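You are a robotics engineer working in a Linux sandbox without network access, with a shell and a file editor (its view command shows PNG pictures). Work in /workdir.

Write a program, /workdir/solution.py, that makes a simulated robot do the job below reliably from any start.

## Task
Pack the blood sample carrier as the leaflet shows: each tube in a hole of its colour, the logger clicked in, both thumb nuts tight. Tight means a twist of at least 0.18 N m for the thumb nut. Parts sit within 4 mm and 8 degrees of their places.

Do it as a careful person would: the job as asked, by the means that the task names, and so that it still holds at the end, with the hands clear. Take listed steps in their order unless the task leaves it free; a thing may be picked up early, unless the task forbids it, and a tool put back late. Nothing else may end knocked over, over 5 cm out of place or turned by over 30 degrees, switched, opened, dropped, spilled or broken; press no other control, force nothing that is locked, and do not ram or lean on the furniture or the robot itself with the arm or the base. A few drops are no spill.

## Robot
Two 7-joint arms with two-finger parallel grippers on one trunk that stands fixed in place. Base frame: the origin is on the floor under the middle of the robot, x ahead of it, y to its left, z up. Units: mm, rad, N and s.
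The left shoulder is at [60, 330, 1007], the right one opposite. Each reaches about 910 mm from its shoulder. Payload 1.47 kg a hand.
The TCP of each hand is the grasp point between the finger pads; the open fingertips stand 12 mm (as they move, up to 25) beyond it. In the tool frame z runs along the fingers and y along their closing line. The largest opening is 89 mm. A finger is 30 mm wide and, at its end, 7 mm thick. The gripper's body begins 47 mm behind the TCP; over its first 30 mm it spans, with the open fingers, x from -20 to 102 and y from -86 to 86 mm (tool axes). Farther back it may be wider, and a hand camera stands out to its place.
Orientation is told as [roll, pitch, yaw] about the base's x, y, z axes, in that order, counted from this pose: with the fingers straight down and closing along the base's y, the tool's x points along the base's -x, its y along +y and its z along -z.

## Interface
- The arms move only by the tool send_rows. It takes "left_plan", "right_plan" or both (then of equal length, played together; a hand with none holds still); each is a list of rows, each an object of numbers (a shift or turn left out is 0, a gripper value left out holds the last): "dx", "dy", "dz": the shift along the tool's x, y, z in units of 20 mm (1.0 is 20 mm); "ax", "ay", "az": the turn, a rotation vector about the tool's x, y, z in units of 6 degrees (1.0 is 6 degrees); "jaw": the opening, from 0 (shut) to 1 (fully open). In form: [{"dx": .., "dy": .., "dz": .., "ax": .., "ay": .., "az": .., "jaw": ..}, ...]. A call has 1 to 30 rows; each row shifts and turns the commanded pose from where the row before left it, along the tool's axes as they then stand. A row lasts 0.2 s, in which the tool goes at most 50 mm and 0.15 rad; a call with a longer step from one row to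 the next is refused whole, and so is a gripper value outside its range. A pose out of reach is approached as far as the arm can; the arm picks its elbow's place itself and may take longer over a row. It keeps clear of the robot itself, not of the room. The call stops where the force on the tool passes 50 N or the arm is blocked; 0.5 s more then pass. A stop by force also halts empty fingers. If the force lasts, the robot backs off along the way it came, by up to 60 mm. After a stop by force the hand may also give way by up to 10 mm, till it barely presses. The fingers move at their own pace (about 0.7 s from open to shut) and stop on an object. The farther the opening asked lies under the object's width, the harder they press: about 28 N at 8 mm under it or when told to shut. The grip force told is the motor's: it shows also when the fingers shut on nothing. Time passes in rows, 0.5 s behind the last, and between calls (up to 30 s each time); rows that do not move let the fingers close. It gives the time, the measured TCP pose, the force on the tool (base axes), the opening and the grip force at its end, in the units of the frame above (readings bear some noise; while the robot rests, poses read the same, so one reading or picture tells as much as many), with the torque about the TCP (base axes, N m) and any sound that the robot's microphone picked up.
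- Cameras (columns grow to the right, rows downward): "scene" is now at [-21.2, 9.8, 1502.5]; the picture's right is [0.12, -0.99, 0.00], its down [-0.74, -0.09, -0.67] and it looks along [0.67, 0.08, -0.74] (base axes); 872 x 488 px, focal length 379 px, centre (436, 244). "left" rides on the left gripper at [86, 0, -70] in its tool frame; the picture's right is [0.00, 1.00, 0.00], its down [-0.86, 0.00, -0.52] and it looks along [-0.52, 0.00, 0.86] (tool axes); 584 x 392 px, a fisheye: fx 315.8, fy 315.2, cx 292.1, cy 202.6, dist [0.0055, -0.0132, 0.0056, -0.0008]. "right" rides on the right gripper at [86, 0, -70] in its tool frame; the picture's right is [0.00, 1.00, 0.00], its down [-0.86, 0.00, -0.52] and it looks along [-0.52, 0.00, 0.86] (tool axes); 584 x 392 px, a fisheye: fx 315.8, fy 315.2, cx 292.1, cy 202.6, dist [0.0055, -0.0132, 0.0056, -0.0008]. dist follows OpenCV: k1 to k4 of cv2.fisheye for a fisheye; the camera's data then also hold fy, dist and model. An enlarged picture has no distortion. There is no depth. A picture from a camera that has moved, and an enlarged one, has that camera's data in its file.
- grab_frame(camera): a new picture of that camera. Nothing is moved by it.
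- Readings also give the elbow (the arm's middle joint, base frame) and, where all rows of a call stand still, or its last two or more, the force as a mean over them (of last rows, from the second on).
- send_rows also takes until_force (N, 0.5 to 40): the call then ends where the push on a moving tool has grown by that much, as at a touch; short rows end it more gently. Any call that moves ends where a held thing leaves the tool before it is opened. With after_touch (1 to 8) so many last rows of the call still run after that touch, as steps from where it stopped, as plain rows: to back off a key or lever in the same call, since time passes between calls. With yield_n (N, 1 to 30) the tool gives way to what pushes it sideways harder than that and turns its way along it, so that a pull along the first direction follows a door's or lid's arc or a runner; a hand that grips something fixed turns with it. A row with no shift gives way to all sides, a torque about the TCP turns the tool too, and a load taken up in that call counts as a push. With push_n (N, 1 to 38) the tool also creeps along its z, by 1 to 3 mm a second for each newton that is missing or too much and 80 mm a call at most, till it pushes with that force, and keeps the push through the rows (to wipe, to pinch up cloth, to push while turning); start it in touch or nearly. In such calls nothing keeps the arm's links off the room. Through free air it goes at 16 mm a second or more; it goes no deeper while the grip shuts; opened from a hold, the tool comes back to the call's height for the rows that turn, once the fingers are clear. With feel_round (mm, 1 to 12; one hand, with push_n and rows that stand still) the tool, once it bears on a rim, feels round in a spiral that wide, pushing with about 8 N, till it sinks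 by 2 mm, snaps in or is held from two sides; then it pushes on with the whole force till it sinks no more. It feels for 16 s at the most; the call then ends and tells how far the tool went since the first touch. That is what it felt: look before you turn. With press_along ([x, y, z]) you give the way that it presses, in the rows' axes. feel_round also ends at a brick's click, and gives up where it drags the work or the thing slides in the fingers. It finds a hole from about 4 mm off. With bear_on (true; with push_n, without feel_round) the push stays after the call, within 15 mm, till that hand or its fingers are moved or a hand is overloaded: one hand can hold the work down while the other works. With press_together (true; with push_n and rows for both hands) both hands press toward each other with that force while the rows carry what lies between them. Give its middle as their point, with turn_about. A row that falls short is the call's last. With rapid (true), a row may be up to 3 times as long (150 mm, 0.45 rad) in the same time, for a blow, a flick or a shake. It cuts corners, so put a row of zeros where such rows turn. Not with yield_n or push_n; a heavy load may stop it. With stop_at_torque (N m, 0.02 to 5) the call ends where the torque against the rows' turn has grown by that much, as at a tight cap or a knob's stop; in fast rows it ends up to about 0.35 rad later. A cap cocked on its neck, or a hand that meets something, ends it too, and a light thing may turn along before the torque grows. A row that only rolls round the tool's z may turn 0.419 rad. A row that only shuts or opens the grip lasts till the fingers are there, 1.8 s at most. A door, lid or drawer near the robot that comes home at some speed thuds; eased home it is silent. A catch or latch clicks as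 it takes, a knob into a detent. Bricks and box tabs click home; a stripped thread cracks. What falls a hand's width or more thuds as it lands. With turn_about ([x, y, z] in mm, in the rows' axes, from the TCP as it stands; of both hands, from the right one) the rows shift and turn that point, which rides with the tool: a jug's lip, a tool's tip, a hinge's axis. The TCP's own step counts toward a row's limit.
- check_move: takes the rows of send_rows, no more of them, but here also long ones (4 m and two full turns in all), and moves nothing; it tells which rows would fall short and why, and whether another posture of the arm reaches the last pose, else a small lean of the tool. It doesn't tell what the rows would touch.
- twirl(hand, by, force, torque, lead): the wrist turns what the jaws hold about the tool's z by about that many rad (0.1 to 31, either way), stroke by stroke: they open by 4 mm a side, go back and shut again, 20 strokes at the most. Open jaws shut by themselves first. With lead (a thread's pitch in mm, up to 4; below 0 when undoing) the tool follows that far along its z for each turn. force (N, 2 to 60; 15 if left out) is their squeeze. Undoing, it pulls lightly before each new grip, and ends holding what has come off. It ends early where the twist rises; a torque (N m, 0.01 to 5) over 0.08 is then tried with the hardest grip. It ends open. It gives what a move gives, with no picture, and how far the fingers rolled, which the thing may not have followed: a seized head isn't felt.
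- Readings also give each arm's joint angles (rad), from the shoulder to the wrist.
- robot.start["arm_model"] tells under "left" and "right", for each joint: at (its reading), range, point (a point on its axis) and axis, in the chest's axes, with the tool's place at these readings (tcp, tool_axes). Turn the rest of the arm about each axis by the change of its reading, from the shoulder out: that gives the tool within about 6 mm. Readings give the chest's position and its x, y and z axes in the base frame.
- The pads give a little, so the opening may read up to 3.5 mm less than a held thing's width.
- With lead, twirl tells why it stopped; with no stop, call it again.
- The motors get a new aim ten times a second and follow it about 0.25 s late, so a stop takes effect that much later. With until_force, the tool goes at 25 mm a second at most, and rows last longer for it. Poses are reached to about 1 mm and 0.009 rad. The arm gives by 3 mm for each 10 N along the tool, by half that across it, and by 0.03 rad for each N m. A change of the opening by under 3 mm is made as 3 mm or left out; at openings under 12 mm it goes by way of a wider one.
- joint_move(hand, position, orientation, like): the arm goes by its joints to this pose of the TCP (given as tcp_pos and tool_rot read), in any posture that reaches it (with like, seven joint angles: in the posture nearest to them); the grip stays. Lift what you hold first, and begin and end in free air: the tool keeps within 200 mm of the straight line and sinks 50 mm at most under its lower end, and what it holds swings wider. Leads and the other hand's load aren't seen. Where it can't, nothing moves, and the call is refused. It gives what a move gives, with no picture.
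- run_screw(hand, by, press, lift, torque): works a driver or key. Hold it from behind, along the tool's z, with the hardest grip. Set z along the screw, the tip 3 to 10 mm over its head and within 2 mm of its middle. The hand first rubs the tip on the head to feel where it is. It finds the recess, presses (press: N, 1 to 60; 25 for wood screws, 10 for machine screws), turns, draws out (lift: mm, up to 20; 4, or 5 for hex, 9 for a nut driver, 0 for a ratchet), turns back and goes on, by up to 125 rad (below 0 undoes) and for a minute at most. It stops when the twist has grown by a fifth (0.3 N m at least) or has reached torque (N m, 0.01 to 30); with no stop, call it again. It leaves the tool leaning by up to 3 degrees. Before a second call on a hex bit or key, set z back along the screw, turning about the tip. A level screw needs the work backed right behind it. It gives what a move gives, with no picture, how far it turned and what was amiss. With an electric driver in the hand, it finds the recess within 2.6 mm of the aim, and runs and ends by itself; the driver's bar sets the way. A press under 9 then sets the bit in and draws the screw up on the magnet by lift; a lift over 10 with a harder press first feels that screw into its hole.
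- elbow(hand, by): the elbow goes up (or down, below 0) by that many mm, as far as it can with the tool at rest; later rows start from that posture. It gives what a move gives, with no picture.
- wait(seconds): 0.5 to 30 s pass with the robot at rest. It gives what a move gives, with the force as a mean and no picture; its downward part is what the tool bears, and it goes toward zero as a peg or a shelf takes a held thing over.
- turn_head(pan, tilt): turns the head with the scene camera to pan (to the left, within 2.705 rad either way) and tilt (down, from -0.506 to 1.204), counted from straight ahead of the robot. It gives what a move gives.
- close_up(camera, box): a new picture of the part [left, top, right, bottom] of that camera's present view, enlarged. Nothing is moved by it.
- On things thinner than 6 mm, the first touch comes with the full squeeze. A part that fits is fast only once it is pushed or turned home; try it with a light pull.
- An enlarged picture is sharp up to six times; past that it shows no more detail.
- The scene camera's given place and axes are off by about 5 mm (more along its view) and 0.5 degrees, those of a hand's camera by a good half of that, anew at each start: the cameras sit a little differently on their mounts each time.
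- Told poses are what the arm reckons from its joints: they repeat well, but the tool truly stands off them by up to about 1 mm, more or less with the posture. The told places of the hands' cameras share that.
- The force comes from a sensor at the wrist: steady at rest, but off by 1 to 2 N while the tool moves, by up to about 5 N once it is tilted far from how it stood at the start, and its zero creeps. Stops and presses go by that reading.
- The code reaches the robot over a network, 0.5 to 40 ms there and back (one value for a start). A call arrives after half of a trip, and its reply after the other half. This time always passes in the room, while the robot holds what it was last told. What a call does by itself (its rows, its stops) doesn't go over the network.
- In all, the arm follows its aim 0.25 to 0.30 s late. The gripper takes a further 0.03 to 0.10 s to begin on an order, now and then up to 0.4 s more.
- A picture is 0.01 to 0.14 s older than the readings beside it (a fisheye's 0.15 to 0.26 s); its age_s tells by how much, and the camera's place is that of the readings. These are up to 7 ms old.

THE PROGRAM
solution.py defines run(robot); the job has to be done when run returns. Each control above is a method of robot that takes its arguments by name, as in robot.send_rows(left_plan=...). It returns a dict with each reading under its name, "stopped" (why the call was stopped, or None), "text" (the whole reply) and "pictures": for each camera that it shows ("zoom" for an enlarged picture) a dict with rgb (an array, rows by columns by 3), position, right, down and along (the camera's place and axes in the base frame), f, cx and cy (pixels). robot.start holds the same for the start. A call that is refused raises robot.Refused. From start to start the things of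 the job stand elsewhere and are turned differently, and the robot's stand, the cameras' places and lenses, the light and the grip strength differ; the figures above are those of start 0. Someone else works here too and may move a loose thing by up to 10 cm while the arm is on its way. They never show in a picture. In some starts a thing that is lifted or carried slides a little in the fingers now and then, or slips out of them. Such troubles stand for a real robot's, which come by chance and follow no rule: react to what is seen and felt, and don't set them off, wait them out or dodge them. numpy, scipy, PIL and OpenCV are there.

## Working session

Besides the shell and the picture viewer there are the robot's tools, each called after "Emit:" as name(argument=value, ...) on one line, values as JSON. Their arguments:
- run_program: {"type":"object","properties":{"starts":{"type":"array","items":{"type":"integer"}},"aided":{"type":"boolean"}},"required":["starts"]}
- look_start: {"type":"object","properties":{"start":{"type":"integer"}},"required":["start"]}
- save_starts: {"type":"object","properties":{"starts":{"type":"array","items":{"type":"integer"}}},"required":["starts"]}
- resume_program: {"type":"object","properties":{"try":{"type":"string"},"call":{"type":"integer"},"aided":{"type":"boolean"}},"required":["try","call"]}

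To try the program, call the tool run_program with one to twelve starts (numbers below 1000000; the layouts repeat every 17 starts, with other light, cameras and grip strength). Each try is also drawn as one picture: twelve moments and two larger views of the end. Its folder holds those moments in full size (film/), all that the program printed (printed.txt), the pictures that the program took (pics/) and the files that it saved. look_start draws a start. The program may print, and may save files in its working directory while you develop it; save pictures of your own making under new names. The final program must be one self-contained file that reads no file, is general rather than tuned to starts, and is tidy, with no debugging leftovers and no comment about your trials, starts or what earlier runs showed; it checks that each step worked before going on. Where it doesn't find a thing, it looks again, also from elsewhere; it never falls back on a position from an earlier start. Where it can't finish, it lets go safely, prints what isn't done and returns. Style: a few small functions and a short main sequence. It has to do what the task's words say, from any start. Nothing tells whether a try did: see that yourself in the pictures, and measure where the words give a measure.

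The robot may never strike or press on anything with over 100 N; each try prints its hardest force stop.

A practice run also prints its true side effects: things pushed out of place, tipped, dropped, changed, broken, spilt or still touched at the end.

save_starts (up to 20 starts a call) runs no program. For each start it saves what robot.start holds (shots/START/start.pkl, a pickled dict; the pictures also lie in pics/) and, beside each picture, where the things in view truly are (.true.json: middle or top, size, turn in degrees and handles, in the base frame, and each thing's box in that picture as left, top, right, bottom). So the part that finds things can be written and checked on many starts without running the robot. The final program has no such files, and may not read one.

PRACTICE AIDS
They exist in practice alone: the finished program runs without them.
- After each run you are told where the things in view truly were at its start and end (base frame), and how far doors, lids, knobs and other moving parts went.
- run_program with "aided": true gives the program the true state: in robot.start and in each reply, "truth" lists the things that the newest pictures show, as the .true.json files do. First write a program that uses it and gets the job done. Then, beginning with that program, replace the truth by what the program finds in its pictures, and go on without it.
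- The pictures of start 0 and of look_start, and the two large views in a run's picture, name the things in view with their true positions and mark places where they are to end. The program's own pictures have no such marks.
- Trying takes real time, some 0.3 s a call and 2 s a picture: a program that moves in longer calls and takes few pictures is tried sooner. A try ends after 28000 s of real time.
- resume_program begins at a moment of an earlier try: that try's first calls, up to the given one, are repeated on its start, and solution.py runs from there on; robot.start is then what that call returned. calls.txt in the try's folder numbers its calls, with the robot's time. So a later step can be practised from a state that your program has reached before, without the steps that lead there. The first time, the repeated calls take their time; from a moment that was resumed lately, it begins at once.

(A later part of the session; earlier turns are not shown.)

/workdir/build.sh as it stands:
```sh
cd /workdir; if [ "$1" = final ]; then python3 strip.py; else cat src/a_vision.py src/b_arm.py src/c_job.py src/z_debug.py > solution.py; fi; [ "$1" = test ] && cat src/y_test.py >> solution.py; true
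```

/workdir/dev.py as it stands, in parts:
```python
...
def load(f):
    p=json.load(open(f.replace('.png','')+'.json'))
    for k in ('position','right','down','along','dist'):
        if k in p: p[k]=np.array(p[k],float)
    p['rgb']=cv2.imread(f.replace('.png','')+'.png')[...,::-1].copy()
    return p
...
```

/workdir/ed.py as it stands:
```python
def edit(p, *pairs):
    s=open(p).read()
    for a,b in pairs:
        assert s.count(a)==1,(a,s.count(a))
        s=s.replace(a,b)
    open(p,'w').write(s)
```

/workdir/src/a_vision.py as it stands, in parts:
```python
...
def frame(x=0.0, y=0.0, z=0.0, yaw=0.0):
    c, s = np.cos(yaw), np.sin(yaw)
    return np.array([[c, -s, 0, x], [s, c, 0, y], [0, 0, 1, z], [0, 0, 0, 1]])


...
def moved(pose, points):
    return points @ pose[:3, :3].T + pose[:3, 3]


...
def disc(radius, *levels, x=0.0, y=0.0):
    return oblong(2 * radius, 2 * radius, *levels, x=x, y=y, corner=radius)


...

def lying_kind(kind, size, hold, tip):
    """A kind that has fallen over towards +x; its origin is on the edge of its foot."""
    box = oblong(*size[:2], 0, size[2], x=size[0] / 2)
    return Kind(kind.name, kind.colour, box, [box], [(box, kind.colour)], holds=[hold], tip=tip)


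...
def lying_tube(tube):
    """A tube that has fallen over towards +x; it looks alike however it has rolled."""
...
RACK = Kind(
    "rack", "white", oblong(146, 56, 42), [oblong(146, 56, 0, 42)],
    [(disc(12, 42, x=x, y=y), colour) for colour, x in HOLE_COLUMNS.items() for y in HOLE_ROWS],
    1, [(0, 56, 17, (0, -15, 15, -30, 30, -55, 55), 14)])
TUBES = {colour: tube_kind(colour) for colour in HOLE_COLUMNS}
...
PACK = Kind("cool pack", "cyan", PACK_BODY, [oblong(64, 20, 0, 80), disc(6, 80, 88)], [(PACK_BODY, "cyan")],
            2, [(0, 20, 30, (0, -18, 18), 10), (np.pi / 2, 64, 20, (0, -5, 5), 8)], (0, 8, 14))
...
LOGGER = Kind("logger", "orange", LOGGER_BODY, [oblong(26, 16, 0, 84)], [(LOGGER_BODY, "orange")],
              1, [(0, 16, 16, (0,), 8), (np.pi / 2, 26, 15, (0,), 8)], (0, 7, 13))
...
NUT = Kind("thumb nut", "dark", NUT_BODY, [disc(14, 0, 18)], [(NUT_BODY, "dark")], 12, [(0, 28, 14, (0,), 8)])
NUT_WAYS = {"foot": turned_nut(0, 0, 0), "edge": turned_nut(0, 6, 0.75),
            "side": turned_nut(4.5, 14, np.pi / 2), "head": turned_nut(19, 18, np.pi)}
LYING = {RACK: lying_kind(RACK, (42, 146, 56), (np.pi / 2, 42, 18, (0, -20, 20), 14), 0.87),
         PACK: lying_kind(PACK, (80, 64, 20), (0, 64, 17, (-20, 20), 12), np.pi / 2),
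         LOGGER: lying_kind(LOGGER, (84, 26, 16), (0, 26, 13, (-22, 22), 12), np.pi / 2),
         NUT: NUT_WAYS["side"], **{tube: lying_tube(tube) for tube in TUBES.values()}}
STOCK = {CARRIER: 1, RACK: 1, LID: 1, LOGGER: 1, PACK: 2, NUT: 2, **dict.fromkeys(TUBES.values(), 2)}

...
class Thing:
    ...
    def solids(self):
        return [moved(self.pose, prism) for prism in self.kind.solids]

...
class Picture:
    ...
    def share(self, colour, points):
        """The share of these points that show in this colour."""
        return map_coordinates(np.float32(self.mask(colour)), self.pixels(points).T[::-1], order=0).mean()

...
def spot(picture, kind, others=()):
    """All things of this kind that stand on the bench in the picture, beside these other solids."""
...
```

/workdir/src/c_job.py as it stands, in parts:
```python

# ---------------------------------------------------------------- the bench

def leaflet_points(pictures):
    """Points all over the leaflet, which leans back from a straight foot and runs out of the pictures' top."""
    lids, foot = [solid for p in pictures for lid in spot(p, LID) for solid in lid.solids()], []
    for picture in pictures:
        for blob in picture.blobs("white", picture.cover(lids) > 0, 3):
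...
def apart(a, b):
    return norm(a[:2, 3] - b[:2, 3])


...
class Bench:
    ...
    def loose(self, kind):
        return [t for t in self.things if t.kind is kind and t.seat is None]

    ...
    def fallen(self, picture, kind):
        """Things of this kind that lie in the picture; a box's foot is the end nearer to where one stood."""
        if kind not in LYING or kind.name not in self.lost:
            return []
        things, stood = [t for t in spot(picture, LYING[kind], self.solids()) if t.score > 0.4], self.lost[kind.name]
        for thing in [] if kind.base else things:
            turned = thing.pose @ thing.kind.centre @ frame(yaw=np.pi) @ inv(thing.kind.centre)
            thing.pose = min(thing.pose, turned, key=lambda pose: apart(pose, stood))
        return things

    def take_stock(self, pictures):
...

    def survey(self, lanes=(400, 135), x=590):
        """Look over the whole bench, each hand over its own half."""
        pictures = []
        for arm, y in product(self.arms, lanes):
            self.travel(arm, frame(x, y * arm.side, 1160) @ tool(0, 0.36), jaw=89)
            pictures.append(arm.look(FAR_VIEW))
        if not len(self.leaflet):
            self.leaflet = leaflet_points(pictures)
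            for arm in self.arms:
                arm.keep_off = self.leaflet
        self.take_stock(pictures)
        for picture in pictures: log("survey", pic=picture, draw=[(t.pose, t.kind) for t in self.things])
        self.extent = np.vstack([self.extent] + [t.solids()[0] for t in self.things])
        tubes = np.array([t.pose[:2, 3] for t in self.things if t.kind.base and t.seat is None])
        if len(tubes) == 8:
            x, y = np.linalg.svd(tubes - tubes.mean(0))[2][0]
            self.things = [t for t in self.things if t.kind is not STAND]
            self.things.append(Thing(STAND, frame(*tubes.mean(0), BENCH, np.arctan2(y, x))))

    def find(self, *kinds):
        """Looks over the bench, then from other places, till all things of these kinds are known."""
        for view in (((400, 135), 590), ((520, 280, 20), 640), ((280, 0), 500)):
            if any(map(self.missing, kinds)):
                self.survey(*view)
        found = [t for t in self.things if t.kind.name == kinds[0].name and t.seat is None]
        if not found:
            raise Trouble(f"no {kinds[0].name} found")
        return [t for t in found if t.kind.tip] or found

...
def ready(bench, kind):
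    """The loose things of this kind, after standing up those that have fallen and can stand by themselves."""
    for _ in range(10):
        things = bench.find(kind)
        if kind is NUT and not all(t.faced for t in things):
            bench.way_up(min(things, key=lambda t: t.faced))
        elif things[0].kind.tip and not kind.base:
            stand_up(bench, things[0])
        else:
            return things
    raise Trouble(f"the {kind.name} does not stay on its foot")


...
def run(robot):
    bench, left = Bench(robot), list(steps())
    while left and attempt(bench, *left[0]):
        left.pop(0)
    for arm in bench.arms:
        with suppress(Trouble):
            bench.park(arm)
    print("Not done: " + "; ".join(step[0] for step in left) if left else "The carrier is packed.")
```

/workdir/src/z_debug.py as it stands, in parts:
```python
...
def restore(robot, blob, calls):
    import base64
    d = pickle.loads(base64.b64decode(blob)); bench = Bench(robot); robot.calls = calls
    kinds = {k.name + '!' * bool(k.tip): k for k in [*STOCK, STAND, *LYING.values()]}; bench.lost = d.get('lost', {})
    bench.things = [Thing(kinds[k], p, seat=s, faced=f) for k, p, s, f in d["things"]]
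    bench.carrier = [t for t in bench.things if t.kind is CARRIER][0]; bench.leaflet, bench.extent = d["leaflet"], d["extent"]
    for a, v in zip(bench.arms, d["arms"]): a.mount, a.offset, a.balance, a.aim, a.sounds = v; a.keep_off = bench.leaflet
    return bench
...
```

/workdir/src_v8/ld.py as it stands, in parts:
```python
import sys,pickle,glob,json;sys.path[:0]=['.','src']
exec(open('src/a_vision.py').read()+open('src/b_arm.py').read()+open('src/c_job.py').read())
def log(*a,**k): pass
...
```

```bash
cd /workdir && cat mont.py; python3 mont.py m.png 3 500 0 runs/075_start222/o055.jpg runs/075_start222/o056.jpg runs/075_start222/o057.jpg runs/075_start222/o064.jpg runs/075_start222/o065.jpg runs/075_start222/o050.jpg; cat dropt.py | cut -c1-200; grep -v '^BLOB\|^[A-Za-z0-9+/=]\{200\}' src/y_test.py | cut -c1-160 | head -60
```

```text
import sys,cv2,numpy as np
# usage: mont.py out cols size rot files...
out,cols,size,rot=sys.argv[1],int(sys.argv[2]),int(sys.argv[3]),int(sys.argv[4])
ims=[]
for f in sys.argv[5:]:
    im=cv2.imread(f)
    if rot: im=im[::-1,::-1]
    s=size/max(im.shape[:2]); im=cv2.resize(im,None,fx=s,fy=s,interpolation=cv2.INTER_AREA if s<1 else cv2.INTER_CUBIC)
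    cv2.putText(im,f.split('/')[-1][:-4],(4,14),0,.45,(0,255,255),1)
    ims.append(im)
H=max(i.shape[0] for i in ims);W=max(i.shape[1] for i in ims)
rows=(len(ims)+cols-1)//cols
M=np.zeros((rows*H,cols*W,3),np.uint8)
for k,i in enumerate(ims): M[k//cols*H:k//cols*H+i.shape[0],k%cols*W:k%cols*W+i.shape[1]]=i
cv2.imwrite(out,M)
# python3 dropt.py RUN CALL FIRST_STEP N_STEPS 'python code run first'
import sys,base64,os
run,call,first,n=sys.argv[1],int(sys.argv[2]),int(sys.argv[3]),int(sys.argv[4])
blob=base64.b64encode(open(f'runs/{run}/state{call}.pkl','rb').read())
code=''.join('    '+l+'\n' for l in sys.argv[5].split('\n'))
open('src/y_test.py','w').write(f'''
def fumble(bench, kind, turn, height=15, which=0, to=None):
    thing = bench.loose(kind)[which]; pts = bench.points(thing)
    starts = stances(bench, kind, thing.pose, pts, product(bench.arms, grips(kind)))
    move = best_move(thing, starts, starts); pick(bench, move); arm = move.arm
    pose = arm.aim @ move.held
    if to is not None: pose = frame(to[0] - pose[0, 3], to[1] - pose[1, 3]) @ pose; arm.go(pose @ inv(move.held))
    pose = pose @ motion([0, 0, 0, *turn]); pose = raised(pose, BENCH + height - moved(pose, kind.skin)[:, 2].min())
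    arm.go(at_height(pose, arm.aim[2, 3]) @ inv(move.held)); arm.go(pose @ inv(move.held), step=10)
    arm.jaw(move.grip.opening); arm.go(arm.aim @ frame(z=-40), step=5); bench.carrying = None; arm.load = np.zeros((0, 3)); bench.rise(arm)

def upset(bench, which, head):
    nut = bench.loose(NUT)[which]; nut.kind = NUT_WAYS["head"]; nut.pose = nut.pose @ frame(-19)
    stand_up(bench, nut)
    if head:
        nut = min(bench.find(NUT), key=lambda t: t.faced); bench.way_up(nut); assert nut.kind is NUT_WAYS["side"]
        nut.pose = nut.pose @ nut.kind.centre @ frame(yaw=np.pi) @ inv(nut.kind.centre)
        stand_up(bench, nut)
    log("-------- upset done")

def topple(bench, kind, side, which=0, angle=None, lift=0):
    thing = bench.loose(kind)[which]; half = dict(rack=28, logger=8).get(kind.name, 10); angle = angle or (1.02 if kind is RACK else 0.5)
    goal = thing.pose @ frame(0, side * half) @ motion([0, 0, 0, -side * angle, 0, 0]) @ frame(0, -side * half)
    pts = bench.points(thing); goal = raised(goal, lift)
    ways = [w for w in product(bench.arms, grips(kind)) if kind is RACK or w[1].width > 22]
    st = dict((w, (0, thing.pose, 0)) for w in ways if w[0].strain(at_height(thing.pose, 876) @ w[1].pose) < 9 and clearance(thing.pose @ w[1].pose, w[1].opening, pts) > 3)
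    en = dict((w, (0, goal, 0)) for w in st if w[0].stretch(at_height(goal, 876) @ w[1].pose) < 630 and clearance(goal @ w[1].pose, w[1].opening, pts) > 3 and lowest(goal @ w[1].pose, w[1].width) > 73
    move = best_move(thing, st, en); log("topple", move.cost); pick(bench, move); set_down(bench, move, goal); bench.things.remove(thing)

def run(robot):
    bench = restore(_Counting(robot), {blob!r}, {call})
{code}
    for step in list(steps())[{first}:][:{n}]:
        if not attempt(bench, *step): break
    for arm in bench.arms: bench.park(arm)
''')
os.system('sh build.sh test')

def fumble(bench, kind, turn, height=15, which=0, to=None):
    thing = bench.loose(kind)[which]; pts = bench.points(thing)
    starts = stances(bench, kind, thing.pose, pts, product(bench.arms, grips(kind)))
    move = best_move(thing, starts, starts); pick(bench, move); arm = move.arm
    pose = arm.aim @ move.held
    if to is not None: pose = frame(to[0] - pose[0, 3], to[1] - pose[1, 3]) @ pose; arm.go(pose @ inv(move.held))
    pose = pose @ motion([0, 0, 0, *turn]); pose = raised(pose, BENCH + height - moved(pose, kind.skin)[:, 2].min())
    arm.go(at_height(pose, arm.aim[2, 3]) @ inv(move.held)); arm.go(pose @ inv(move.held), step=10)
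    arm.jaw(move.grip.opening); arm.go(arm.aim @ frame(z=-40), step=5); bench.carrying = None; arm.load = np.zeros((0, 3)); bench.rise(arm)

def upset(bench, which, head):
    nut = bench.loose(NUT)[which]; nut.kind = NUT_ON_HEAD; nut.pose = nut.pose @ frame(-19)
    stand_up(bench, nut)
    if head:
        nut = min(bench.find(NUT), key=lambda t: t.faced); bench.way_up(nut); assert nut.kind is NUT_ON_SIDE
        nut.pose = nut.pose @ nut.kind.centre @ frame(yaw=np.pi) @ inv(nut.kind.centre)
        stand_up(bench, nut)
    log("-------- upset done")

def topple(bench, kind, side, which=0, angle=None, lift=0):
    thing = bench.loose(kind)[which]; half = dict(rack=28, logger=8).get(kind.name, 10); angle = angle or (1.02 if kind is RACK else 0.5)
    goal = thing.pose @ frame(0, side * half) @ motion([0, 0, 0, -side * angle, 0, 0]) @ frame(0, -side * half)
    pts = bench.points(thing); goal = raised(goal, lift)
    ways = [w for w in product(bench.arms, grips(kind)) if kind is RACK or w[1].width > 22]
    st = dict((w, (0, thing.pose, 0)) for w in ways if w[0].strain(at_height(thing.pose, 876) @ w[1].pose) < 9 and clearance(thing.pose @ w[1].pose, w[1].openin
    en = dict((w, (0, goal, 0)) for w in st if w[0].stretch(at_height(goal, 876) @ w[1].pose) < 630 and clearance(goal @ w[1].pose, w[1].opening, pts) > 3 and l
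    move = best_move(thing, st, en); log("topple", move.cost); pick(bench, move); set_down(bench, move, goal); bench.things.remove(thing)

def run(robot):
    bench = restore(_Counting(robot), b'gASVAvcAAAAAAAB9lCiMBnRoaW5nc5RdlCgojAdjYXJyaWVylIwWbnVtcHkuX2NvcmUubXVsdGlhcnJheZSMDF9yZWNvbnN0cnVjdJSTlIwFbnVtcHmUjAdu
    a, b = bench.loose(NUT)
    a.kind = turned_nut(13, 0, 0); a.kind.tip = 0.8; a.pose = a.pose @ frame(-13)
    while a in bench.things: stand_up(bench, a)
    bench.survey()
    b.kind = turned_nut(19, 0, 0); b.kind.tip = np.pi / 2; b.pose = b.pose @ frame(-19)
    while b in bench.things: stand_up(bench, b)
    log("-------- upset done"); bench.review(); bench.survey()

    for step in list(steps())[16:][:2]:
        if not attempt(bench, *step): break
    for arm in bench.arms: bench.park(arm)
```

View /workdir/m.png

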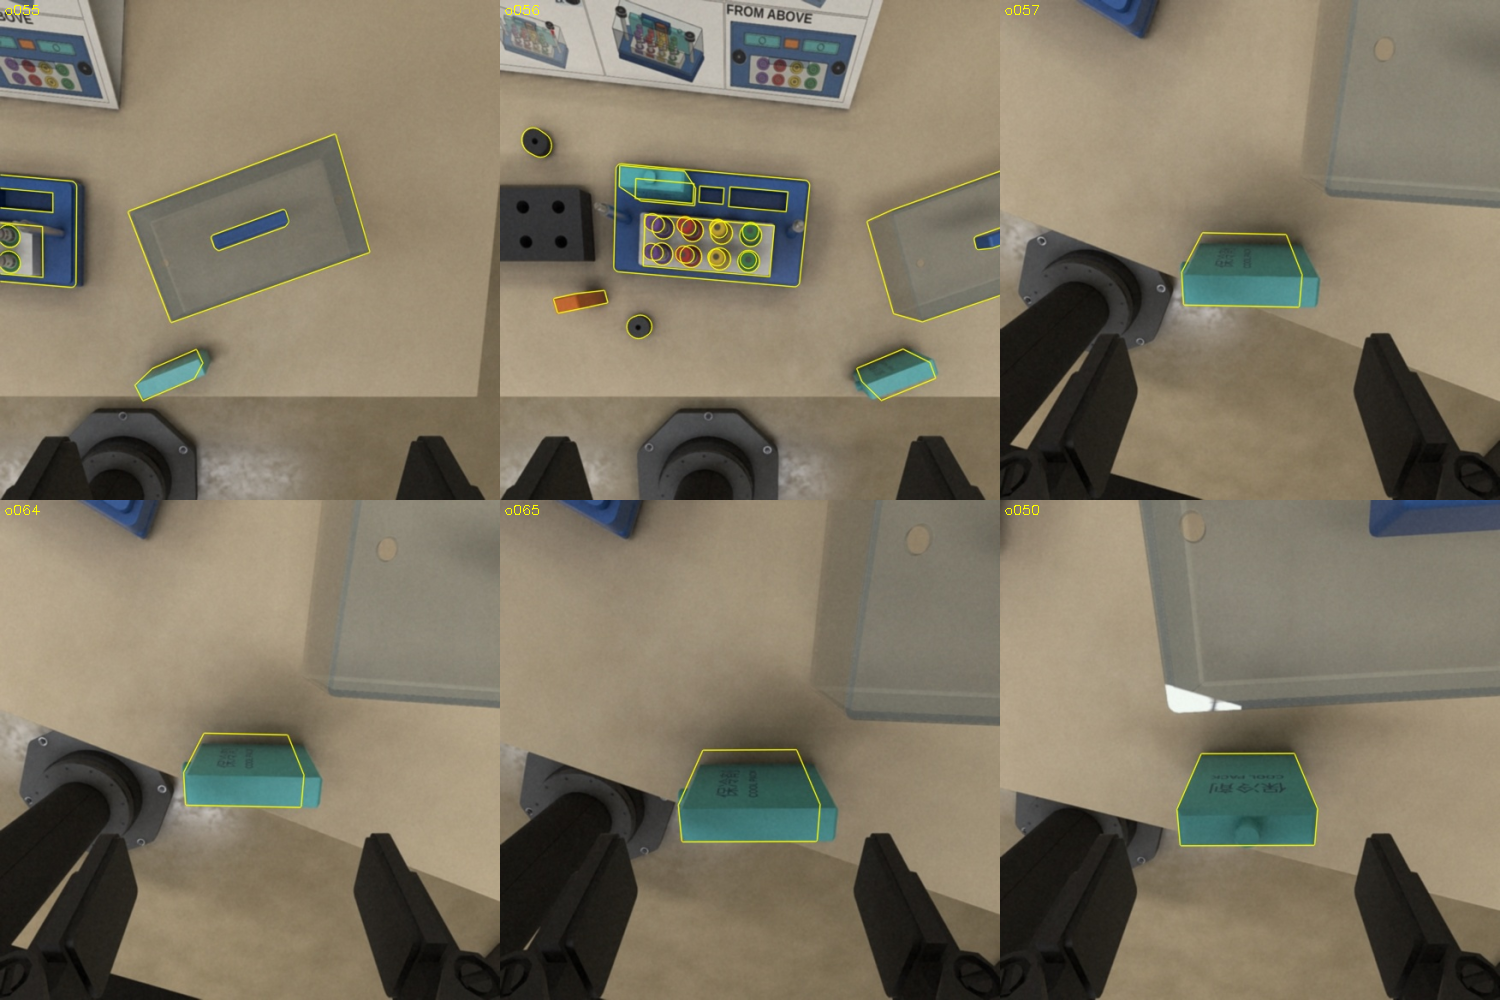

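```bash
cd /workdir && ls runs | wc -l; grep -h "^found .* \(1.57\|0.87\) " runs/*/log.txt | awk '{print $2,$3}' | sort | uniq -c; for f in runs/*/log.txt; do n=$(grep -c "left the tool" $f); if [ $n -gt 0 ]; then echo -n "$(dirname $f | cut -d/ -f2): "; awk '/^== /{k=$2" "$3" w"$(NF-12)} /^TROUBLE.*left the tool/{printf "%s; ", k; s=1} s&&/^found/{printf "[%s %s %s %s] ", $2,$3,$4,$5; s=0}' $f; echo; fi; done | grep -i "logger\|cool" | cut -c1-220
```

```text
213
      3 carrier 0
      1 carrier 0.87
     11 cool pack
      3 green tube
      1 lid 0
      2 lid 0.87
      1 logger 0
      2 logger 1.57
     15 purple tube
      1 rack 0
      1 rack 0.87
     20 red tube
     14 thumb nut
      3 yellow tube
045_start121: logger left wwidth; 
046_start121: logger left wwidth; [logger 0.96 <671.6 192.1] 
056_start140: cool pack wwidth; [cool pack 0 0.92] 
058_start144: cool pack wwidth; [cool pack 0 0.92] 
065_start165: cool pack wwidth; 
075_start222: cool pack wwidth; [cool pack 0 0.47] awk: cmd. line:1: (FILENAME=runs/013_start12/log.txt FNR=20) fatal: attempt to access field -2
awk: cmd. line:1: (FILENAME=runs/015_start12/log.txt FNR=20) fatal: attempt to access field -2
```

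```bash
cd /workdir && grep -H "^found \(logger\|cool pack\) 1.57" runs/*/log.txt | cut -c1-150; echo; grep -c "left the tool" runs/*/log.txt | awk -F: '$2>0' | wc -l;  ls runs/*/log.txt | wc -l; grep -h "Trouble (" runs/*/printed.txt | grep "left the tool" | sed 's/).*//' | sort | uniq -c
```

```text
runs/054_start126/log.txt:found logger 1.57 0.88 <576.1 127.9 740.0|0.0 0.0 25.4> 
runs/054_start126/log.txt:found cool pack 1.57 0.89 <544.3 -109.4 740.0|0.0 -0.0 70.3> 
runs/065_start165/log.txt:found logger 1.57 0.91 <565.5 149.0 740.0|-0.0 0.0 -163.3> 
runs/065_start165/log.txt:found cool pack 1.57 0.93 <558.8 -156.7 740.0|-0.0 0.0 131.6> 

22
175
      5 Trouble (put in a cool pack
      2 Trouble (put in a green tube
      2 Trouble (put in a purple tube
      2 Trouble (put in a red tube
      2 Trouble (put in the logger
      8 Trouble (put in the rack
      2 Trouble (put on a thumb nut
      2 Trouble (put on the lid
      4 Trouble (tighten a thumb nut
```

```bash
cd /workdir && mkdir -p src_v9 && cp src/a_vision.py src/b_arm.py src/c_job.py src/z_debug.py src_v9/ && python3 - <<'EOF'
from ed import edit
edit('src/a_vision.py',
('''LYING = {RACK: lying_kind(RACK, (42, 146, 56), (np.pi / 2, 42, 18, (0, -20, 20), 14), 0.87),
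         PACK: lying_kind(PACK, (80, 64, 20), (0, 64, 17, (-20, 20), 12), np.pi / 2),
         LOGGER: lying_kind(LOGGER, (84, 26, 16), (0, 26, 13, (-22, 22), 12), np.pi / 2),
         NUT: NUT_WAYS["side"], **{tube: lying_tube(tube) for tube in TUBES.values()}}
''',
'''LYING = {RACK: [lying_kind(RACK, (42, 146, 56), (np.pi / 2, 42, 18, (0, -20, 20), 14), 0.87)],
         PACK: [lying_kind(PACK, (80, 64, 20), (0, 64, 17, (-20, 20), 12)),
                lying_kind(PACK, (80, 20, 64), (0, 20, 32, (-12, 12), 14))],
         LOGGER: [lying_kind(LOGGER, (84, 26, 16), (0, 26, 13, (-22, 22), 12)),
                  lying_kind(LOGGER, (84, 16, 26), (0, 16, 20, (-22, 22), 16))],
         NUT: [NUT_WAYS["side"]], **{tube: [lying_tube(tube)] for tube in TUBES.values()}}
'''),
('def lying_kind(kind, size, hold, tip):', 'def lying_kind(kind, size, hold, tip=np.pi / 2):'))
edit('src/c_job.py',
('''        """Things of this kind that lie in the picture; a box's foot is the end nearer to where one stood."""
        if kind not in LYING or kind.name not in self.lost:
            return []
        things, stood = [t for t in spot(picture, LYING[kind], self.solids()) if t.score > 0.4], self.lost[kind.name]
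        for thing in [] if kind.base else things:
            turned = thing.pose @ thing.kind.centre @ frame(yaw=np.pi) @ inv(thing.kind.centre)
            thing.pose = min(thing.pose, turned, key=lambda pose: apart(pose, stood))
        return things
''',
'''        """Things of this kind that lie in the picture.

        A box's foot is the end that has no stopper, or else the one nearer to where it stood.
        """
        ways = LYING.get(kind, []) if kind.name in self.lost else []
        things = [t for way in ways for t in spot(picture, way, self.solids()) if t.score > 0.4]
        for thing in [] if kind.base else things:
            ends = thing.pose, thing.pose @ thing.kind.centre @ frame(yaw=np.pi) @ inv(thing.kind.centre)
            stopper = disc(2, thing.kind.height / 2 + 3, x=84.5)
            ends = [pose for pose in ends if kind is PACK and picture.share("cyan", moved(pose, stopper)) > 0.6] or ends
            thing.pose = min(ends, key=lambda pose: apart(pose, self.lost[kind.name]))
        return things
'''),
('''    def survey(self, lanes=(400, 135), x=590):
        """Look over the whole bench, each hand over its own half."""
        pictures = []
''',
'''    def survey(self, lanes, x):
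        """Look over the whole bench, each hand over its own half."""
        pictures = []
'''),
('''        for view in (((400, 135), 590), ((520, 280, 20), 640), ((280, 0), 500)):
''', '''        for view in SURVEYS:
'''),
('''# ---------------------------------------------------------------- the bench

''', '''# ---------------------------------------------------------------- the bench

SURVEYS = [((400, 135), 590), ((520, 280, 20), 640), ((280, 0), 500)]   # each hand's lanes, and how far out it goes


'''),
('''                bench.survey()
''', '''                bench.survey(*SURVEYS[(again - 1) // 2])
'''),
('''    print("Not done: " + "; ".join(step[0] for step in left) if left else "The carrier is packed.")''',
 '''    print("Not done: " + "; ".join(dict.fromkeys(step[0] for step in left)) if left else "The carrier is packed.")'''))
edit('src/z_debug.py', ('*LYING.values()]', '*sum(LYING.values(), [])]'))
EOF
python3 dropt.py 075_start222 399 12 3 'bench.review(); bench.survey(*SURVEYS[0])'; awk 'length>120' src/a_vision.py src/c_job.py | grep -v "log(" | cut -c1-80
```

```text
(no output)
```

Emit:
resume_program(try="075_start222", call=399)

```text
start 222: the program ran to its end; ended at 674 s after 145 calls; force stops 0; side effects: none; picture: runs/076_start222/film.png
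truly, at the start (base frame, mm): sample carrier middle [702.0, -89.0, 803.0], turned -95.0 degrees; white tube rack middle [598.0, 179.0, 761.0], turned -78.0 degrees; carrier lid middle [691.0, -401.0, 796.0], turned 109.0 degrees; purple sample tube middle [685.0, 120.0, 788.0], turned -90.0 degrees; purple sample tube middle [723.0, 80.0, 788.0], turned -90.0 degrees; red sample tube middle [685.0, 200.0, 788.0], turned -40.0 degrees; red sample tube middle [723.0, 160.0, 788.0], turned -40.0 degrees; yellow sample tube middle [685.0, 80.0, 788.0], turned -115.0 degrees; yellow sample tube middle [723.0, 200.0, 788.0], turned -115.0 degrees; green sample tube middle [685.0, 160.0, 788.0], turned -65.0 degrees; green sample tube middle [723.0, 120.0, 788.0], turned -65.0 degrees; cool pack middle [562.0, -198.0, 784.0], turned -48.0 degrees; cool pack middle [555.0, -361.0, 784.0], turned 107.0 degrees; temperature logger middle [618.0, 59.0, 782.0], turned -79.0 degrees; thumb nut middle [797.0, 109.0, 749.0], turned 133.0 degrees; thumb nut middle [585.0, 2.0, 749.0], turned -46.0 degrees
truly, at the end (base frame, mm): sample carrier middle [702.0, -89.0, 803.0], turned -95.0 degrees; white tube rack middle [681.0, -87.0, 773.0], turned -95.0 degrees; carrier lid middle [691.0, -401.0, 796.0], turned 109.0 degrees; purple sample tube middle [671.0, -38.0, 802.0], turned -97.0 degrees; purple sample tube middle [699.0, -41.0, 802.0], turned -95.0 degrees; red sample tube middle [697.0, -72.0, 802.0], turned -15.0 degrees; red sample tube middle [668.0, -70.0, 802.0], turned -53.0 degrees; yellow sample tube middle [694.0, -104.0, 802.0], turned -59.0 degrees; yellow sample tube middle [666.0, -102.0, 802.0], turned -116.0 degrees; green sample tube middle [691.0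, -136.0, 802.0], turned -11.0 degrees; green sample tube middle [663.0, -134.0, 802.0], turned -64.0 degrees; cool pack middle [741.0, -39.0, 796.0], turned -95.0 degrees; cool pack middle [732.0, -145.0, 796.0], turned -95.0 degrees; temperature logger middle [736.0, -92.0, 794.0], turned -95.0 degrees; thumb nut middle [797.0, 109.0, 749.0], turned 133.0 degrees; thumb nut middle [585.0, 2.0, 749.0], turned -46.0 degrees
```

```bash
cd /workdir && head -40 runs/076_start222/log.txt | cut -c1-200; cat runs/076_start222/printed.txt
```

```text
review 0.97 <701.9 -88.3 740.1|0.0 -0.0 -94.9> <701.9 -88.3 740.0|0.0 -0.0 -95.0> #1
review 0.98 <702.2 -89.1 738.9|0.0 -0.0 -94.9> <701.9 -88.3 740.0|0.0 -0.0 -95.0> #2
found cool pack 1.57 0.90 <544.8 -345.3 740.0|0.0 0.0 111.6> 
survey #3
survey #4
survey #5
survey #6
##### put in a cool pack 427 
recover <560.0 -200.0 740.0|-35.2 -84.9 -35.2> <560.0 -200.0 740.0|-35.2 -84.9 -35.2> 
== cool pack right 5.86 width 20 lean 30.00 drop 0 [-1.5 -0.5 1.5 1.5 0.4 1.3 0.1] 
unfold [-1.5 -0.5 1.5 1.5 0.4 1.3 0.1] 
  at cool pack 0.98 <546.1 -345.5 740.0|-0.0 -0.0 111.9> #7
  at cool pack 1.00 <546.1 -346.5 740.0|-0.0 -0.0 111.9> #8
  gripped 20.00 25.80 <-0.1 -0.1 -0.1|-0.0 0.0 -0.1> 
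    gap [-0.1 -0.4 0.0] [-0.001 -0.002 0.001] [-0.5, 1.6, -0.2] 
    gap [-0.1 -0.4 0.0] [-0.001 -0.002 0.001] [-0.5, 1.6, -0.2] 
found cool pack 0 0.87 <536.8 -176.9 740.0|0.0 0.0 135.0> 
survey #9
survey #10
survey #11
survey #12
== cool pack right 1.49 width 64 lean 10.00 drop 0 [-0.3 0.1 0.7 1.5 -0.2 1.2 0.5] 
  at cool pack 0.99 <537.3 -177.4 740.0|-0.0 0.0 -45.0> #13
  at cool pack 0.96 <537.3 -177.3 740.0|-0.0 0.0 -45.0> #14
  gripped 64.00 27.50 <-0.5 -0.3 0.2|-0.3 0.1 0.2> 
  held 0.93 <1.0 -0.6 -1.5|0.2 -0.7 0.1> carrier 0.80 <702.3 -88.2 740.0|0.0 -0.0 -95.1> #15
    gap [-0.0 0.2 16.2] [-0.003 0.003 -0.003] [0.4, 0.5, -0.8] 
    gap [0.4 0.5 1.3] [0.000 0.004 -0.002] [-1.0, -0.3, 4.0] 
  placed 0.99 <-0.4 0.8 0.5|0.1 -0.0 -0.1> rival 0.35 <-1.3 2.8 12.1|5.8 2.8 -1.7> 1.00 #16
##### put in the logger 503 
face 0.87 0.00 1.00 #17
== logger right 4.54 width 26 lean 15.00 drop 13 [0.8 0.3 0.3 2.0 -1.2 1.0 2.0] 
  at logger 0.98 <617.5 59.3 740.0|-0.0 -0.0 -78.5> #18
  at logger 1.00 <617.5 59.2 740.0|-0.0 0.0 -78.6> #19
  gripped 25.90 24.10 <0.1 0.1 0.3|0.0 -0.1 -0.1> 
  held 0.68 <-0.1 -0.4 -0.9|0.1 0.1 0.1> carrier 0.90 <702.2 -88.4 740.0|0.0 -0.0 -94.9> #20
    gap [0.1 0.3 15.8] [0.002 0.003 -0.001] [0.4, 0.6, -0.1] 
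    gap [0.1 0.2 12.5] [0.002 0.003 -0.001] [0.4, 0.4, 0.0] 
  placed 1.00 <-0.1 0.1 1.4|0.2 -0.0 -0.2> rival 1.00 <-0.0 1.4 1.8|1.0 -0.1 -0.1> 1.00 #21
##### click the logger in 537 
```

```bash
cd /workdir && grep "##### put in the rack" runs/075_start2*/log.txt; python3 dropt.py 075_start222 75 11 3 'topple(bench, PACK, 1, 0)
fumble(bench, LOGGER, (0, 0.5, 0), 1)
log("---- fumbled"); bench.review(); bench.survey(*SURVEYS[0])'
```

```text
runs/075_start216/log.txt:##### put in the rack 76 
runs/075_start217/log.txt:##### put in the rack 75 
runs/075_start218/log.txt:##### put in the rack 100 
runs/075_start219/log.txt:##### put in the rack 76 
runs/075_start220/log.txt:##### put in the rack 75 
runs/075_start221/log.txt:##### put in the rack 76 
runs/075_start222/log.txt:##### put in the rack 75 
runs/075_start223/log.txt:##### put in the rack 75 
runs/075_start224/log.txt:##### put in the rack 76 
runs/075_start225/log.txt:##### put in the rack 100 
runs/075_start226/log.txt:##### put in the rack 76 
runs/075_start227/log.txt:##### put in the rack 101 
```

Emit:
resume_program(try="075_start222", call=75)

```text
start 222: the program crashed; ended at 101 s after 0 calls; force stops 0; side effects: none; picture: runs/077_start222/film.png
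truly, at the start (base frame, mm): sample carrier middle [702.0, -89.0, 803.0], turned -95.0 degrees; white tube rack middle [598.0, 179.0, 761.0], turned -78.0 degrees; carrier lid middle [691.0, -401.0, 796.0], turned 109.0 degrees; purple sample tube middle [685.0, 120.0, 788.0], turned -90.0 degrees; purple sample tube middle [723.0, 80.0, 788.0], turned -90.0 degrees; red sample tube middle [685.0, 200.0, 788.0], turned -40.0 degrees; red sample tube middle [723.0, 160.0, 788.0], turned -40.0 degrees; yellow sample tube middle [685.0, 80.0, 788.0], turned -115.0 degrees; yellow sample tube middle [723.0, 200.0, 788.0], turned -115.0 degrees; green sample tube middle [685.0, 160.0, 788.0], turned -65.0 degrees; green sample tube middle [723.0, 120.0, 788.0], turned -65.0 degrees; cool pack middle [562.0, -198.0, 784.0], turned -48.0 degrees; cool pack middle [555.0, -361.0, 784.0], turned 107.0 degrees; temperature logger middle [618.0, 59.0, 782.0], turned -79.0 degrees; thumb nut middle [797.0, 109.0, 749.0], turned 133.0 degrees; thumb nut middle [585.0, 2.0, 749.0], turned -46.0 degrees
truly, at the end (base frame, mm): sample carrier middle [702.0, -89.0, 803.0], turned -95.0 degrees; white tube rack middle [598.0, 179.0, 761.0], turned -78.0 degrees; carrier lid middle [691.0, -401.0, 796.0], turned 109.0 degrees; purple sample tube middle [685.0, 120.0, 788.0], turned -90.0 degrees; purple sample tube middle [723.0, 80.0, 788.0], turned -90.0 degrees; red sample tube middle [685.0, 200.0, 788.0], turned -40.0 degrees; red sample tube middle [723.0, 160.0, 788.0], turned -40.0 degrees; yellow sample tube middle [685.0, 80.0, 788.0], turned -115.0 degrees; yellow sample tube middle [723.0, 200.0, 788.0], turned -115.0 degrees; green sample tube middle [685.0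, 160.0, 788.0], turned -65.0 degrees; green sample tube middle [723.0, 120.0, 788.0], turned -65.0 degrees; cool pack middle [562.0, -198.0, 784.0], turned -48.0 degrees; cool pack middle [555.0, -361.0, 784.0], turned 107.0 degrees; temperature logger middle [618.0, 59.0, 782.0], turned -79.0 degrees; thumb nut middle [797.0, 109.0, 749.0], turned 133.0 degrees; thumb nut middle [585.0, 2.0, 749.0], turned -46.0 degrees
Traceback (most recent call last):
  File "solution.py", line 1406, in run
    topple(bench, PACK, 1, 0)
    ~~~~~~^^^^^^^^^^^^^^^^^^^
  File "solution.py", line 1402, in topple
    move = best_move(thing, st, en); log("topple", move.cost); pick(bench, move); set_down(bench, move, goal); bench.things.remove(thing)
                                                   ^^^^^^^^^
AttributeError: 'NoneType' object has no attribute 'cost'
```

```bash
cd /workdir && python3 dropt.py 075_start222 75 11 3 'fumble(bench, PACK, (0.4, 0, 0), 1, to=(580, -250))
fumble(bench, LOGGER, (0, 0.5, 0), 1, to=(570, 80))
log("---- fumbled"); bench.review(); bench.survey(*SURVEYS[0])'
```

```text
(no output)
```

Emit:
resume_program(try="075_start222", call=75)

```text
start 222: the program ran to its end; ended at 382 s after 240 calls; force stops 0; side effects: none; picture: runs/078_start222/film.png
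truly, at the start (base frame, mm): sample carrier middle [702.0, -89.0, 803.0], turned -95.0 degrees; white tube rack middle [598.0, 179.0, 761.0], turned -78.0 degrees; carrier lid middle [691.0, -401.0, 796.0], turned 109.0 degrees; purple sample tube middle [685.0, 120.0, 788.0], turned -90.0 degrees; purple sample tube middle [723.0, 80.0, 788.0], turned -90.0 degrees; red sample tube middle [685.0, 200.0, 788.0], turned -40.0 degrees; red sample tube middle [723.0, 160.0, 788.0], turned -40.0 degrees; yellow sample tube middle [685.0, 80.0, 788.0], turned -115.0 degrees; yellow sample tube middle [723.0, 200.0, 788.0], turned -115.0 degrees; green sample tube middle [685.0, 160.0, 788.0], turned -65.0 degrees; green sample tube middle [723.0, 120.0, 788.0], turned -65.0 degrees; cool pack middle [562.0, -198.0, 784.0], turned -48.0 degrees; cool pack middle [555.0, -361.0, 784.0], turned 107.0 degrees; temperature logger middle [618.0, 59.0, 782.0], turned -79.0 degrees; thumb nut middle [797.0, 109.0, 749.0], turned 133.0 degrees; thumb nut middle [585.0, 2.0, 749.0], turned -46.0 degrees
truly, at the end (base frame, mm): sample carrier middle [702.0, -89.0, 803.0], turned -95.0 degrees; white tube rack middle [598.0, 179.0, 761.0], turned -78.0 degrees; carrier lid middle [691.0, -401.0, 796.0], turned 109.0 degrees; purple sample tube middle [685.0, 120.0, 788.0], turned -90.0 degrees; purple sample tube middle [723.0, 80.0, 788.0], turned -90.0 degrees; red sample tube middle [685.0, 200.0, 788.0], turned -40.0 degrees; red sample tube middle [723.0, 160.0, 788.0], turned -40.0 degrees; yellow sample tube middle [685.0, 80.0, 788.0], turned -115.0 degrees; yellow sample tube middle [723.0, 200.0, 788.0], turned -115.0 degrees; green sample tube middle [685.0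, 160.0, 788.0], turned -65.0 degrees; green sample tube middle [723.0, 120.0, 788.0], turned -65.0 degrees; cool pack middle [545.0, -281.0, 750.0], turned -48.0 degrees; cool pack middle [555.0, -361.0, 784.0], turned 107.0 degrees; temperature logger middle [565.0, 108.0, 753.0], turned -76.0 degrees; thumb nut middle [797.0, 109.0, 749.0], turned 133.0 degrees; thumb nut middle [585.0, 2.0, 749.0], turned -46.0 degrees
Trouble (put in a cool pack): no hand can bring the cool pack to its place
Trouble (put in a cool pack): no hand can bring the cool pack to its place
Trouble (put in a cool pack): no hand can bring the cool pack to its place
Trouble (put in a cool pack): no hand can bring the cool pack to its place
Trouble (put in a cool pack): no hand can bring the cool pack to its place
Trouble (put in a cool pack): no hand can bring the cool pack to its place
```

```bash
cd /workdir && cat runs/078_start222/log.txt | cut -c1-200 | head -40; ls runs/078_start222/*.pkl | grep state; python3 mont.py m.png 2 700 0 runs/078_start222/o008.jpg runs/078_start222/o009.jpg
```

```text
== cool pack right 0.93 width 64 lean 0.00 drop 0 [0.3 0.1 0.1 1.5 -0.2 1.2 0.4] 
  at cool pack 0.95 <561.1 -197.4 740.0|-0.0 0.0 -48.5> #1
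  at cool pack 0.96 <561.3 -197.5 740.0|-0.0 0.0 -48.4> #2
  gripped 64.00 26.00 <-0.4 -0.1 -0.7|-0.2 -0.0 -0.0> 
== logger right 1.03 width 26 lean 10.00 drop 0 [0.1 -0.0 -0.1 2.4 0.5 0.5 -1.1] 
  at logger 1.00 <617.7 59.3 740.0|-0.0 0.0 101.4> #3
  at logger 1.00 <617.8 59.4 740.0|0.0 0.0 101.1> #4
  gripped 25.90 24.60 <-0.0 0.3 0.3|-0.1 -0.0 0.2> 
---- fumbled 
review 0.99 <702.3 -89.1 741.1|0.0 0.0 -94.9> <702.0 -88.6 740.0|0.0 0.0 -94.9> #5
review 0.99 <702.4 -88.8 740.2|0.0 0.0 -94.9> <702.0 -88.6 740.0|0.0 0.0 -94.9> #6
found logger 1.57 0.77 <574.7 69.1 740.0|0.0 0.0 103.7> 
found cool pack 1.57 0.72 <514.2 -306.4 740.0|-0.0 -0.0 41.3> 
survey #7
survey #8
survey #9
survey #10
##### put in a cool pack 143 
TROUBLE no hand can bring the cool pack to its place 
##### put in a cool pack 145 
review 0.99 <702.1 -88.3 740.1|0.0 0.0 -94.9> <702.3 -89.1 740.0|0.0 0.0 -94.9> #11
review 0.99 <702.3 -88.9 740.0|0.0 0.0 -94.9> <702.3 -89.1 740.0|0.0 0.0 -94.9> #12
survey #13
survey #14
survey #15
survey #16
TROUBLE no hand can bring the cool pack to its place 
##### put in a cool pack 175 
review 0.99 <702.0 -88.1 740.2|0.0 0.0 -94.9> <702.3 -88.9 740.0|0.0 0.0 -94.9> #17
review 0.99 <702.2 -88.8 740.0|0.0 0.0 -94.9> <702.3 -88.9 740.0|0.0 0.0 -94.9> #18
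survey #19
survey #20
survey #21
survey #22
TROUBLE no hand can bring the cool pack to its place 
##### put in a cool pack 205 
review 0.99 <702.0 -88.3 740.0|0.0 0.0 -94.9> <702.2 -88.8 740.0|0.0 0.0 -94.9> #23
review 0.99 <702.5 -88.7 740.0|0.0 0.0 -94.9> <702.2 -88.8 740.0|0.0 0.0 -94.9> #24
survey #25
survey #26
runs/078_start222/state143.pkl
runs/078_start222/state145.pkl
runs/078_start222/state175.pkl
runs/078_start222/state205.pkl
runs/078_start222/state243.pkl
runs/078_start222/state281.pkl
```

View /workdir/m.png

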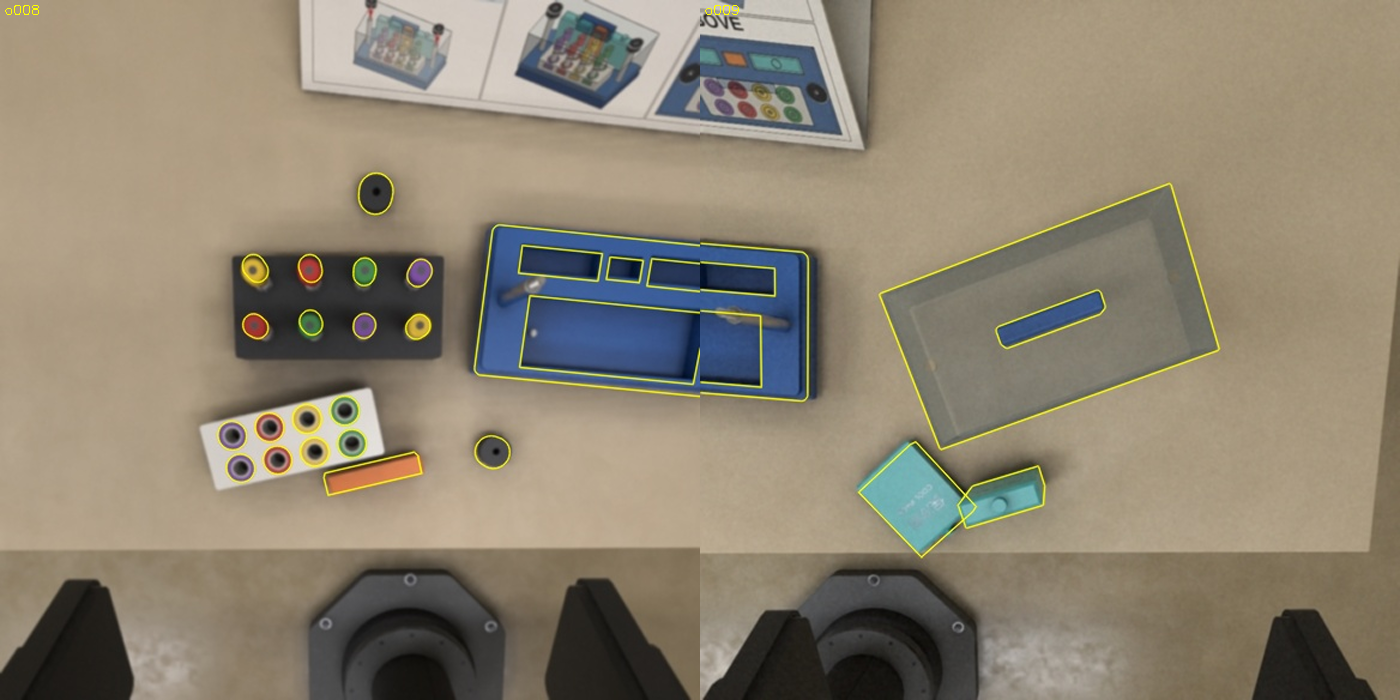

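```bash
cd /workdir && python3 - <<'EOF'
import cv2, pickle, numpy as np
ims=[]
for n,(x0,y0) in ((9,(100,370)),(10,(400,330))):
    d=pickle.load(open(f'runs/078_start222/o{n:03d}.pkl','rb'))
    im=cv2.imdecode(d['jpg'],1); print(im.shape)
    s=im.shape[0]/600
    c=im[int(y0*s):int((y0+200)*s), int(x0*s):int((x0+200)*s)]
    ims.append(cv2.resize(c,(700,700),interpolation=cv2.INTER_CUBIC))
cv2.imwrite('m.png',np.hstack(ims))
EOF
```

```text
(584, 584, 3)
(584, 584, 3)
```

View /workdir/m.png

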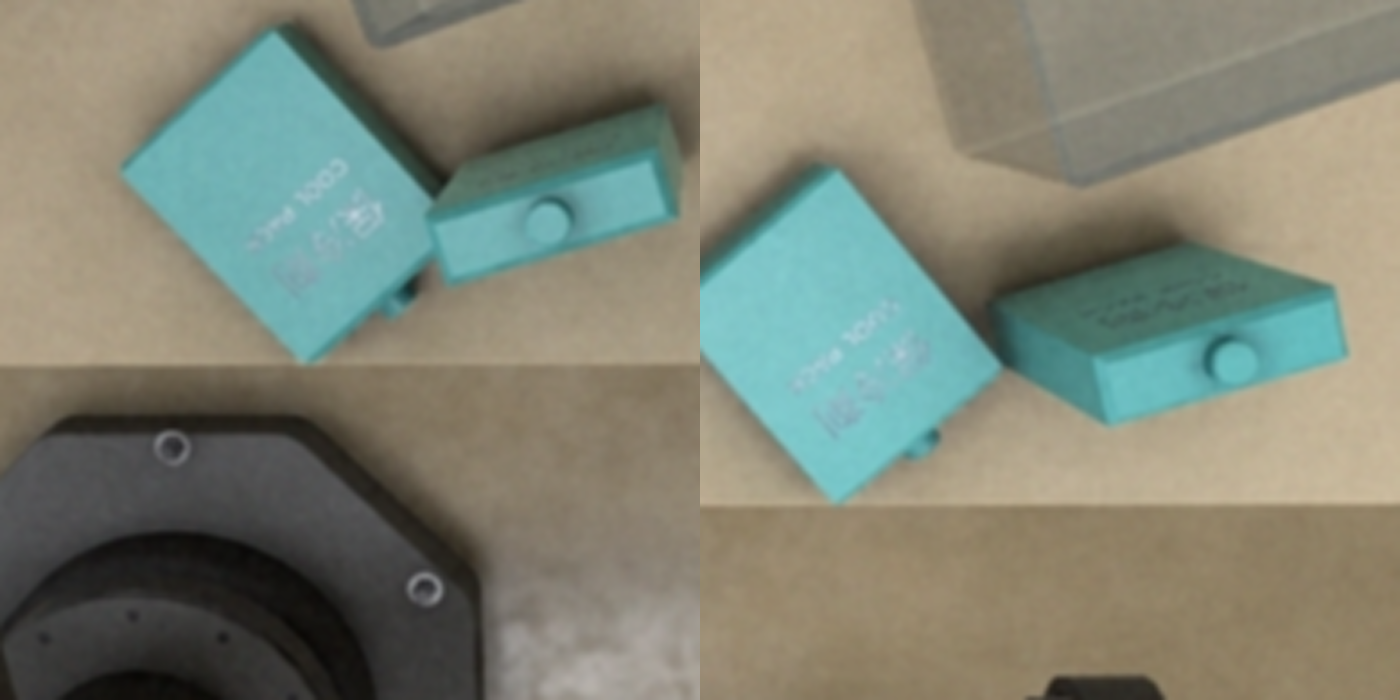

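```bash
cd /workdir && python3 - <<'EOF'
from ed import edit
edit('src/c_job.py',
('''        """Things of this kind that lie in the picture.

        A box's foot is the end that has no stopper, or else the one nearer to where it stood.
        """
''', '''        """Things of this kind that lie in the picture; a box's foot is the end nearer to where one stood."""
'''),
('''            stopper = disc(2, thing.kind.height / 2 + 3, x=84.5)
            ends = [pose for pose in ends if kind is PACK and picture.share("cyan", moved(pose, stopper)) > 0.6] or ends
''', '''            if kind is PACK and thing.score > 0.85:     # seen clearly, its stopper tells its head
                stopper = disc(2, thing.kind.height / 2 + 3, x=84.5)
                ends = [pose for pose in ends if picture.share(kind.colour, moved(pose, stopper)) > 0.6] or ends
'''),
('''        things = bench.find(kind)
        if kind is NUT and not all(t.faced for t in things):
''', '''        things = bench.find(kind)
        if kind is PACK and bench.loose(PACK):      # one that stands goes first, to make room round a fallen one
            return bench.loose(PACK)
        if kind is NUT and not all(t.faced for t in things):
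'''))
EOF
grep -n "#####" runs/075_start220/log.txt | sed -n 11,15p; grep "^found \(cool\|logger\|rack\|carrier\|lid\|thumb\)" runs/075_start220/log.txt | tail -7
python3 dropt.py 075_start222 353 11 3 'fumble(bench, PACK, (0.4, 0, 0), 1, to=(580, -250))
fumble(bench, LOGGER, (0, 0.5, 0), 1, to=(570, 80))
log("---- fumbled"); bench.review(); bench.survey(*SURVEYS[0])'
```

```text
116:##### put in a green tube 317 
125:##### put in a cool pack 347 
134:##### put in a cool pack 377 
143:##### put in the logger 407 
153:##### click the logger in 445 
found lid 0 0.76 <758.3 -191.0 740.0|0.0 -0.0 88.6> 
found logger 0 0.94 <581.2 185.8 740.0|0.0 0.0 95.5> 
found cool pack 0 0.94 <656.1 -86.1 740.0|0.0 0.0 118.7> 
found cool pack 0 0.93 <563.3 -14.2 740.0|0.0 0.0 164.3> 
found thumb nut 0 0.97 <550.7 112.4 740.0|0.0 -0.0 5.1> 
found thumb nut 0 0.88 <571.4 -306.4 740.0|0.0 -0.0 -0.4> 
found thumb nut 0 0.92 <584.2 43.9 740.0|0.0 -0.0 -3.7> 
```

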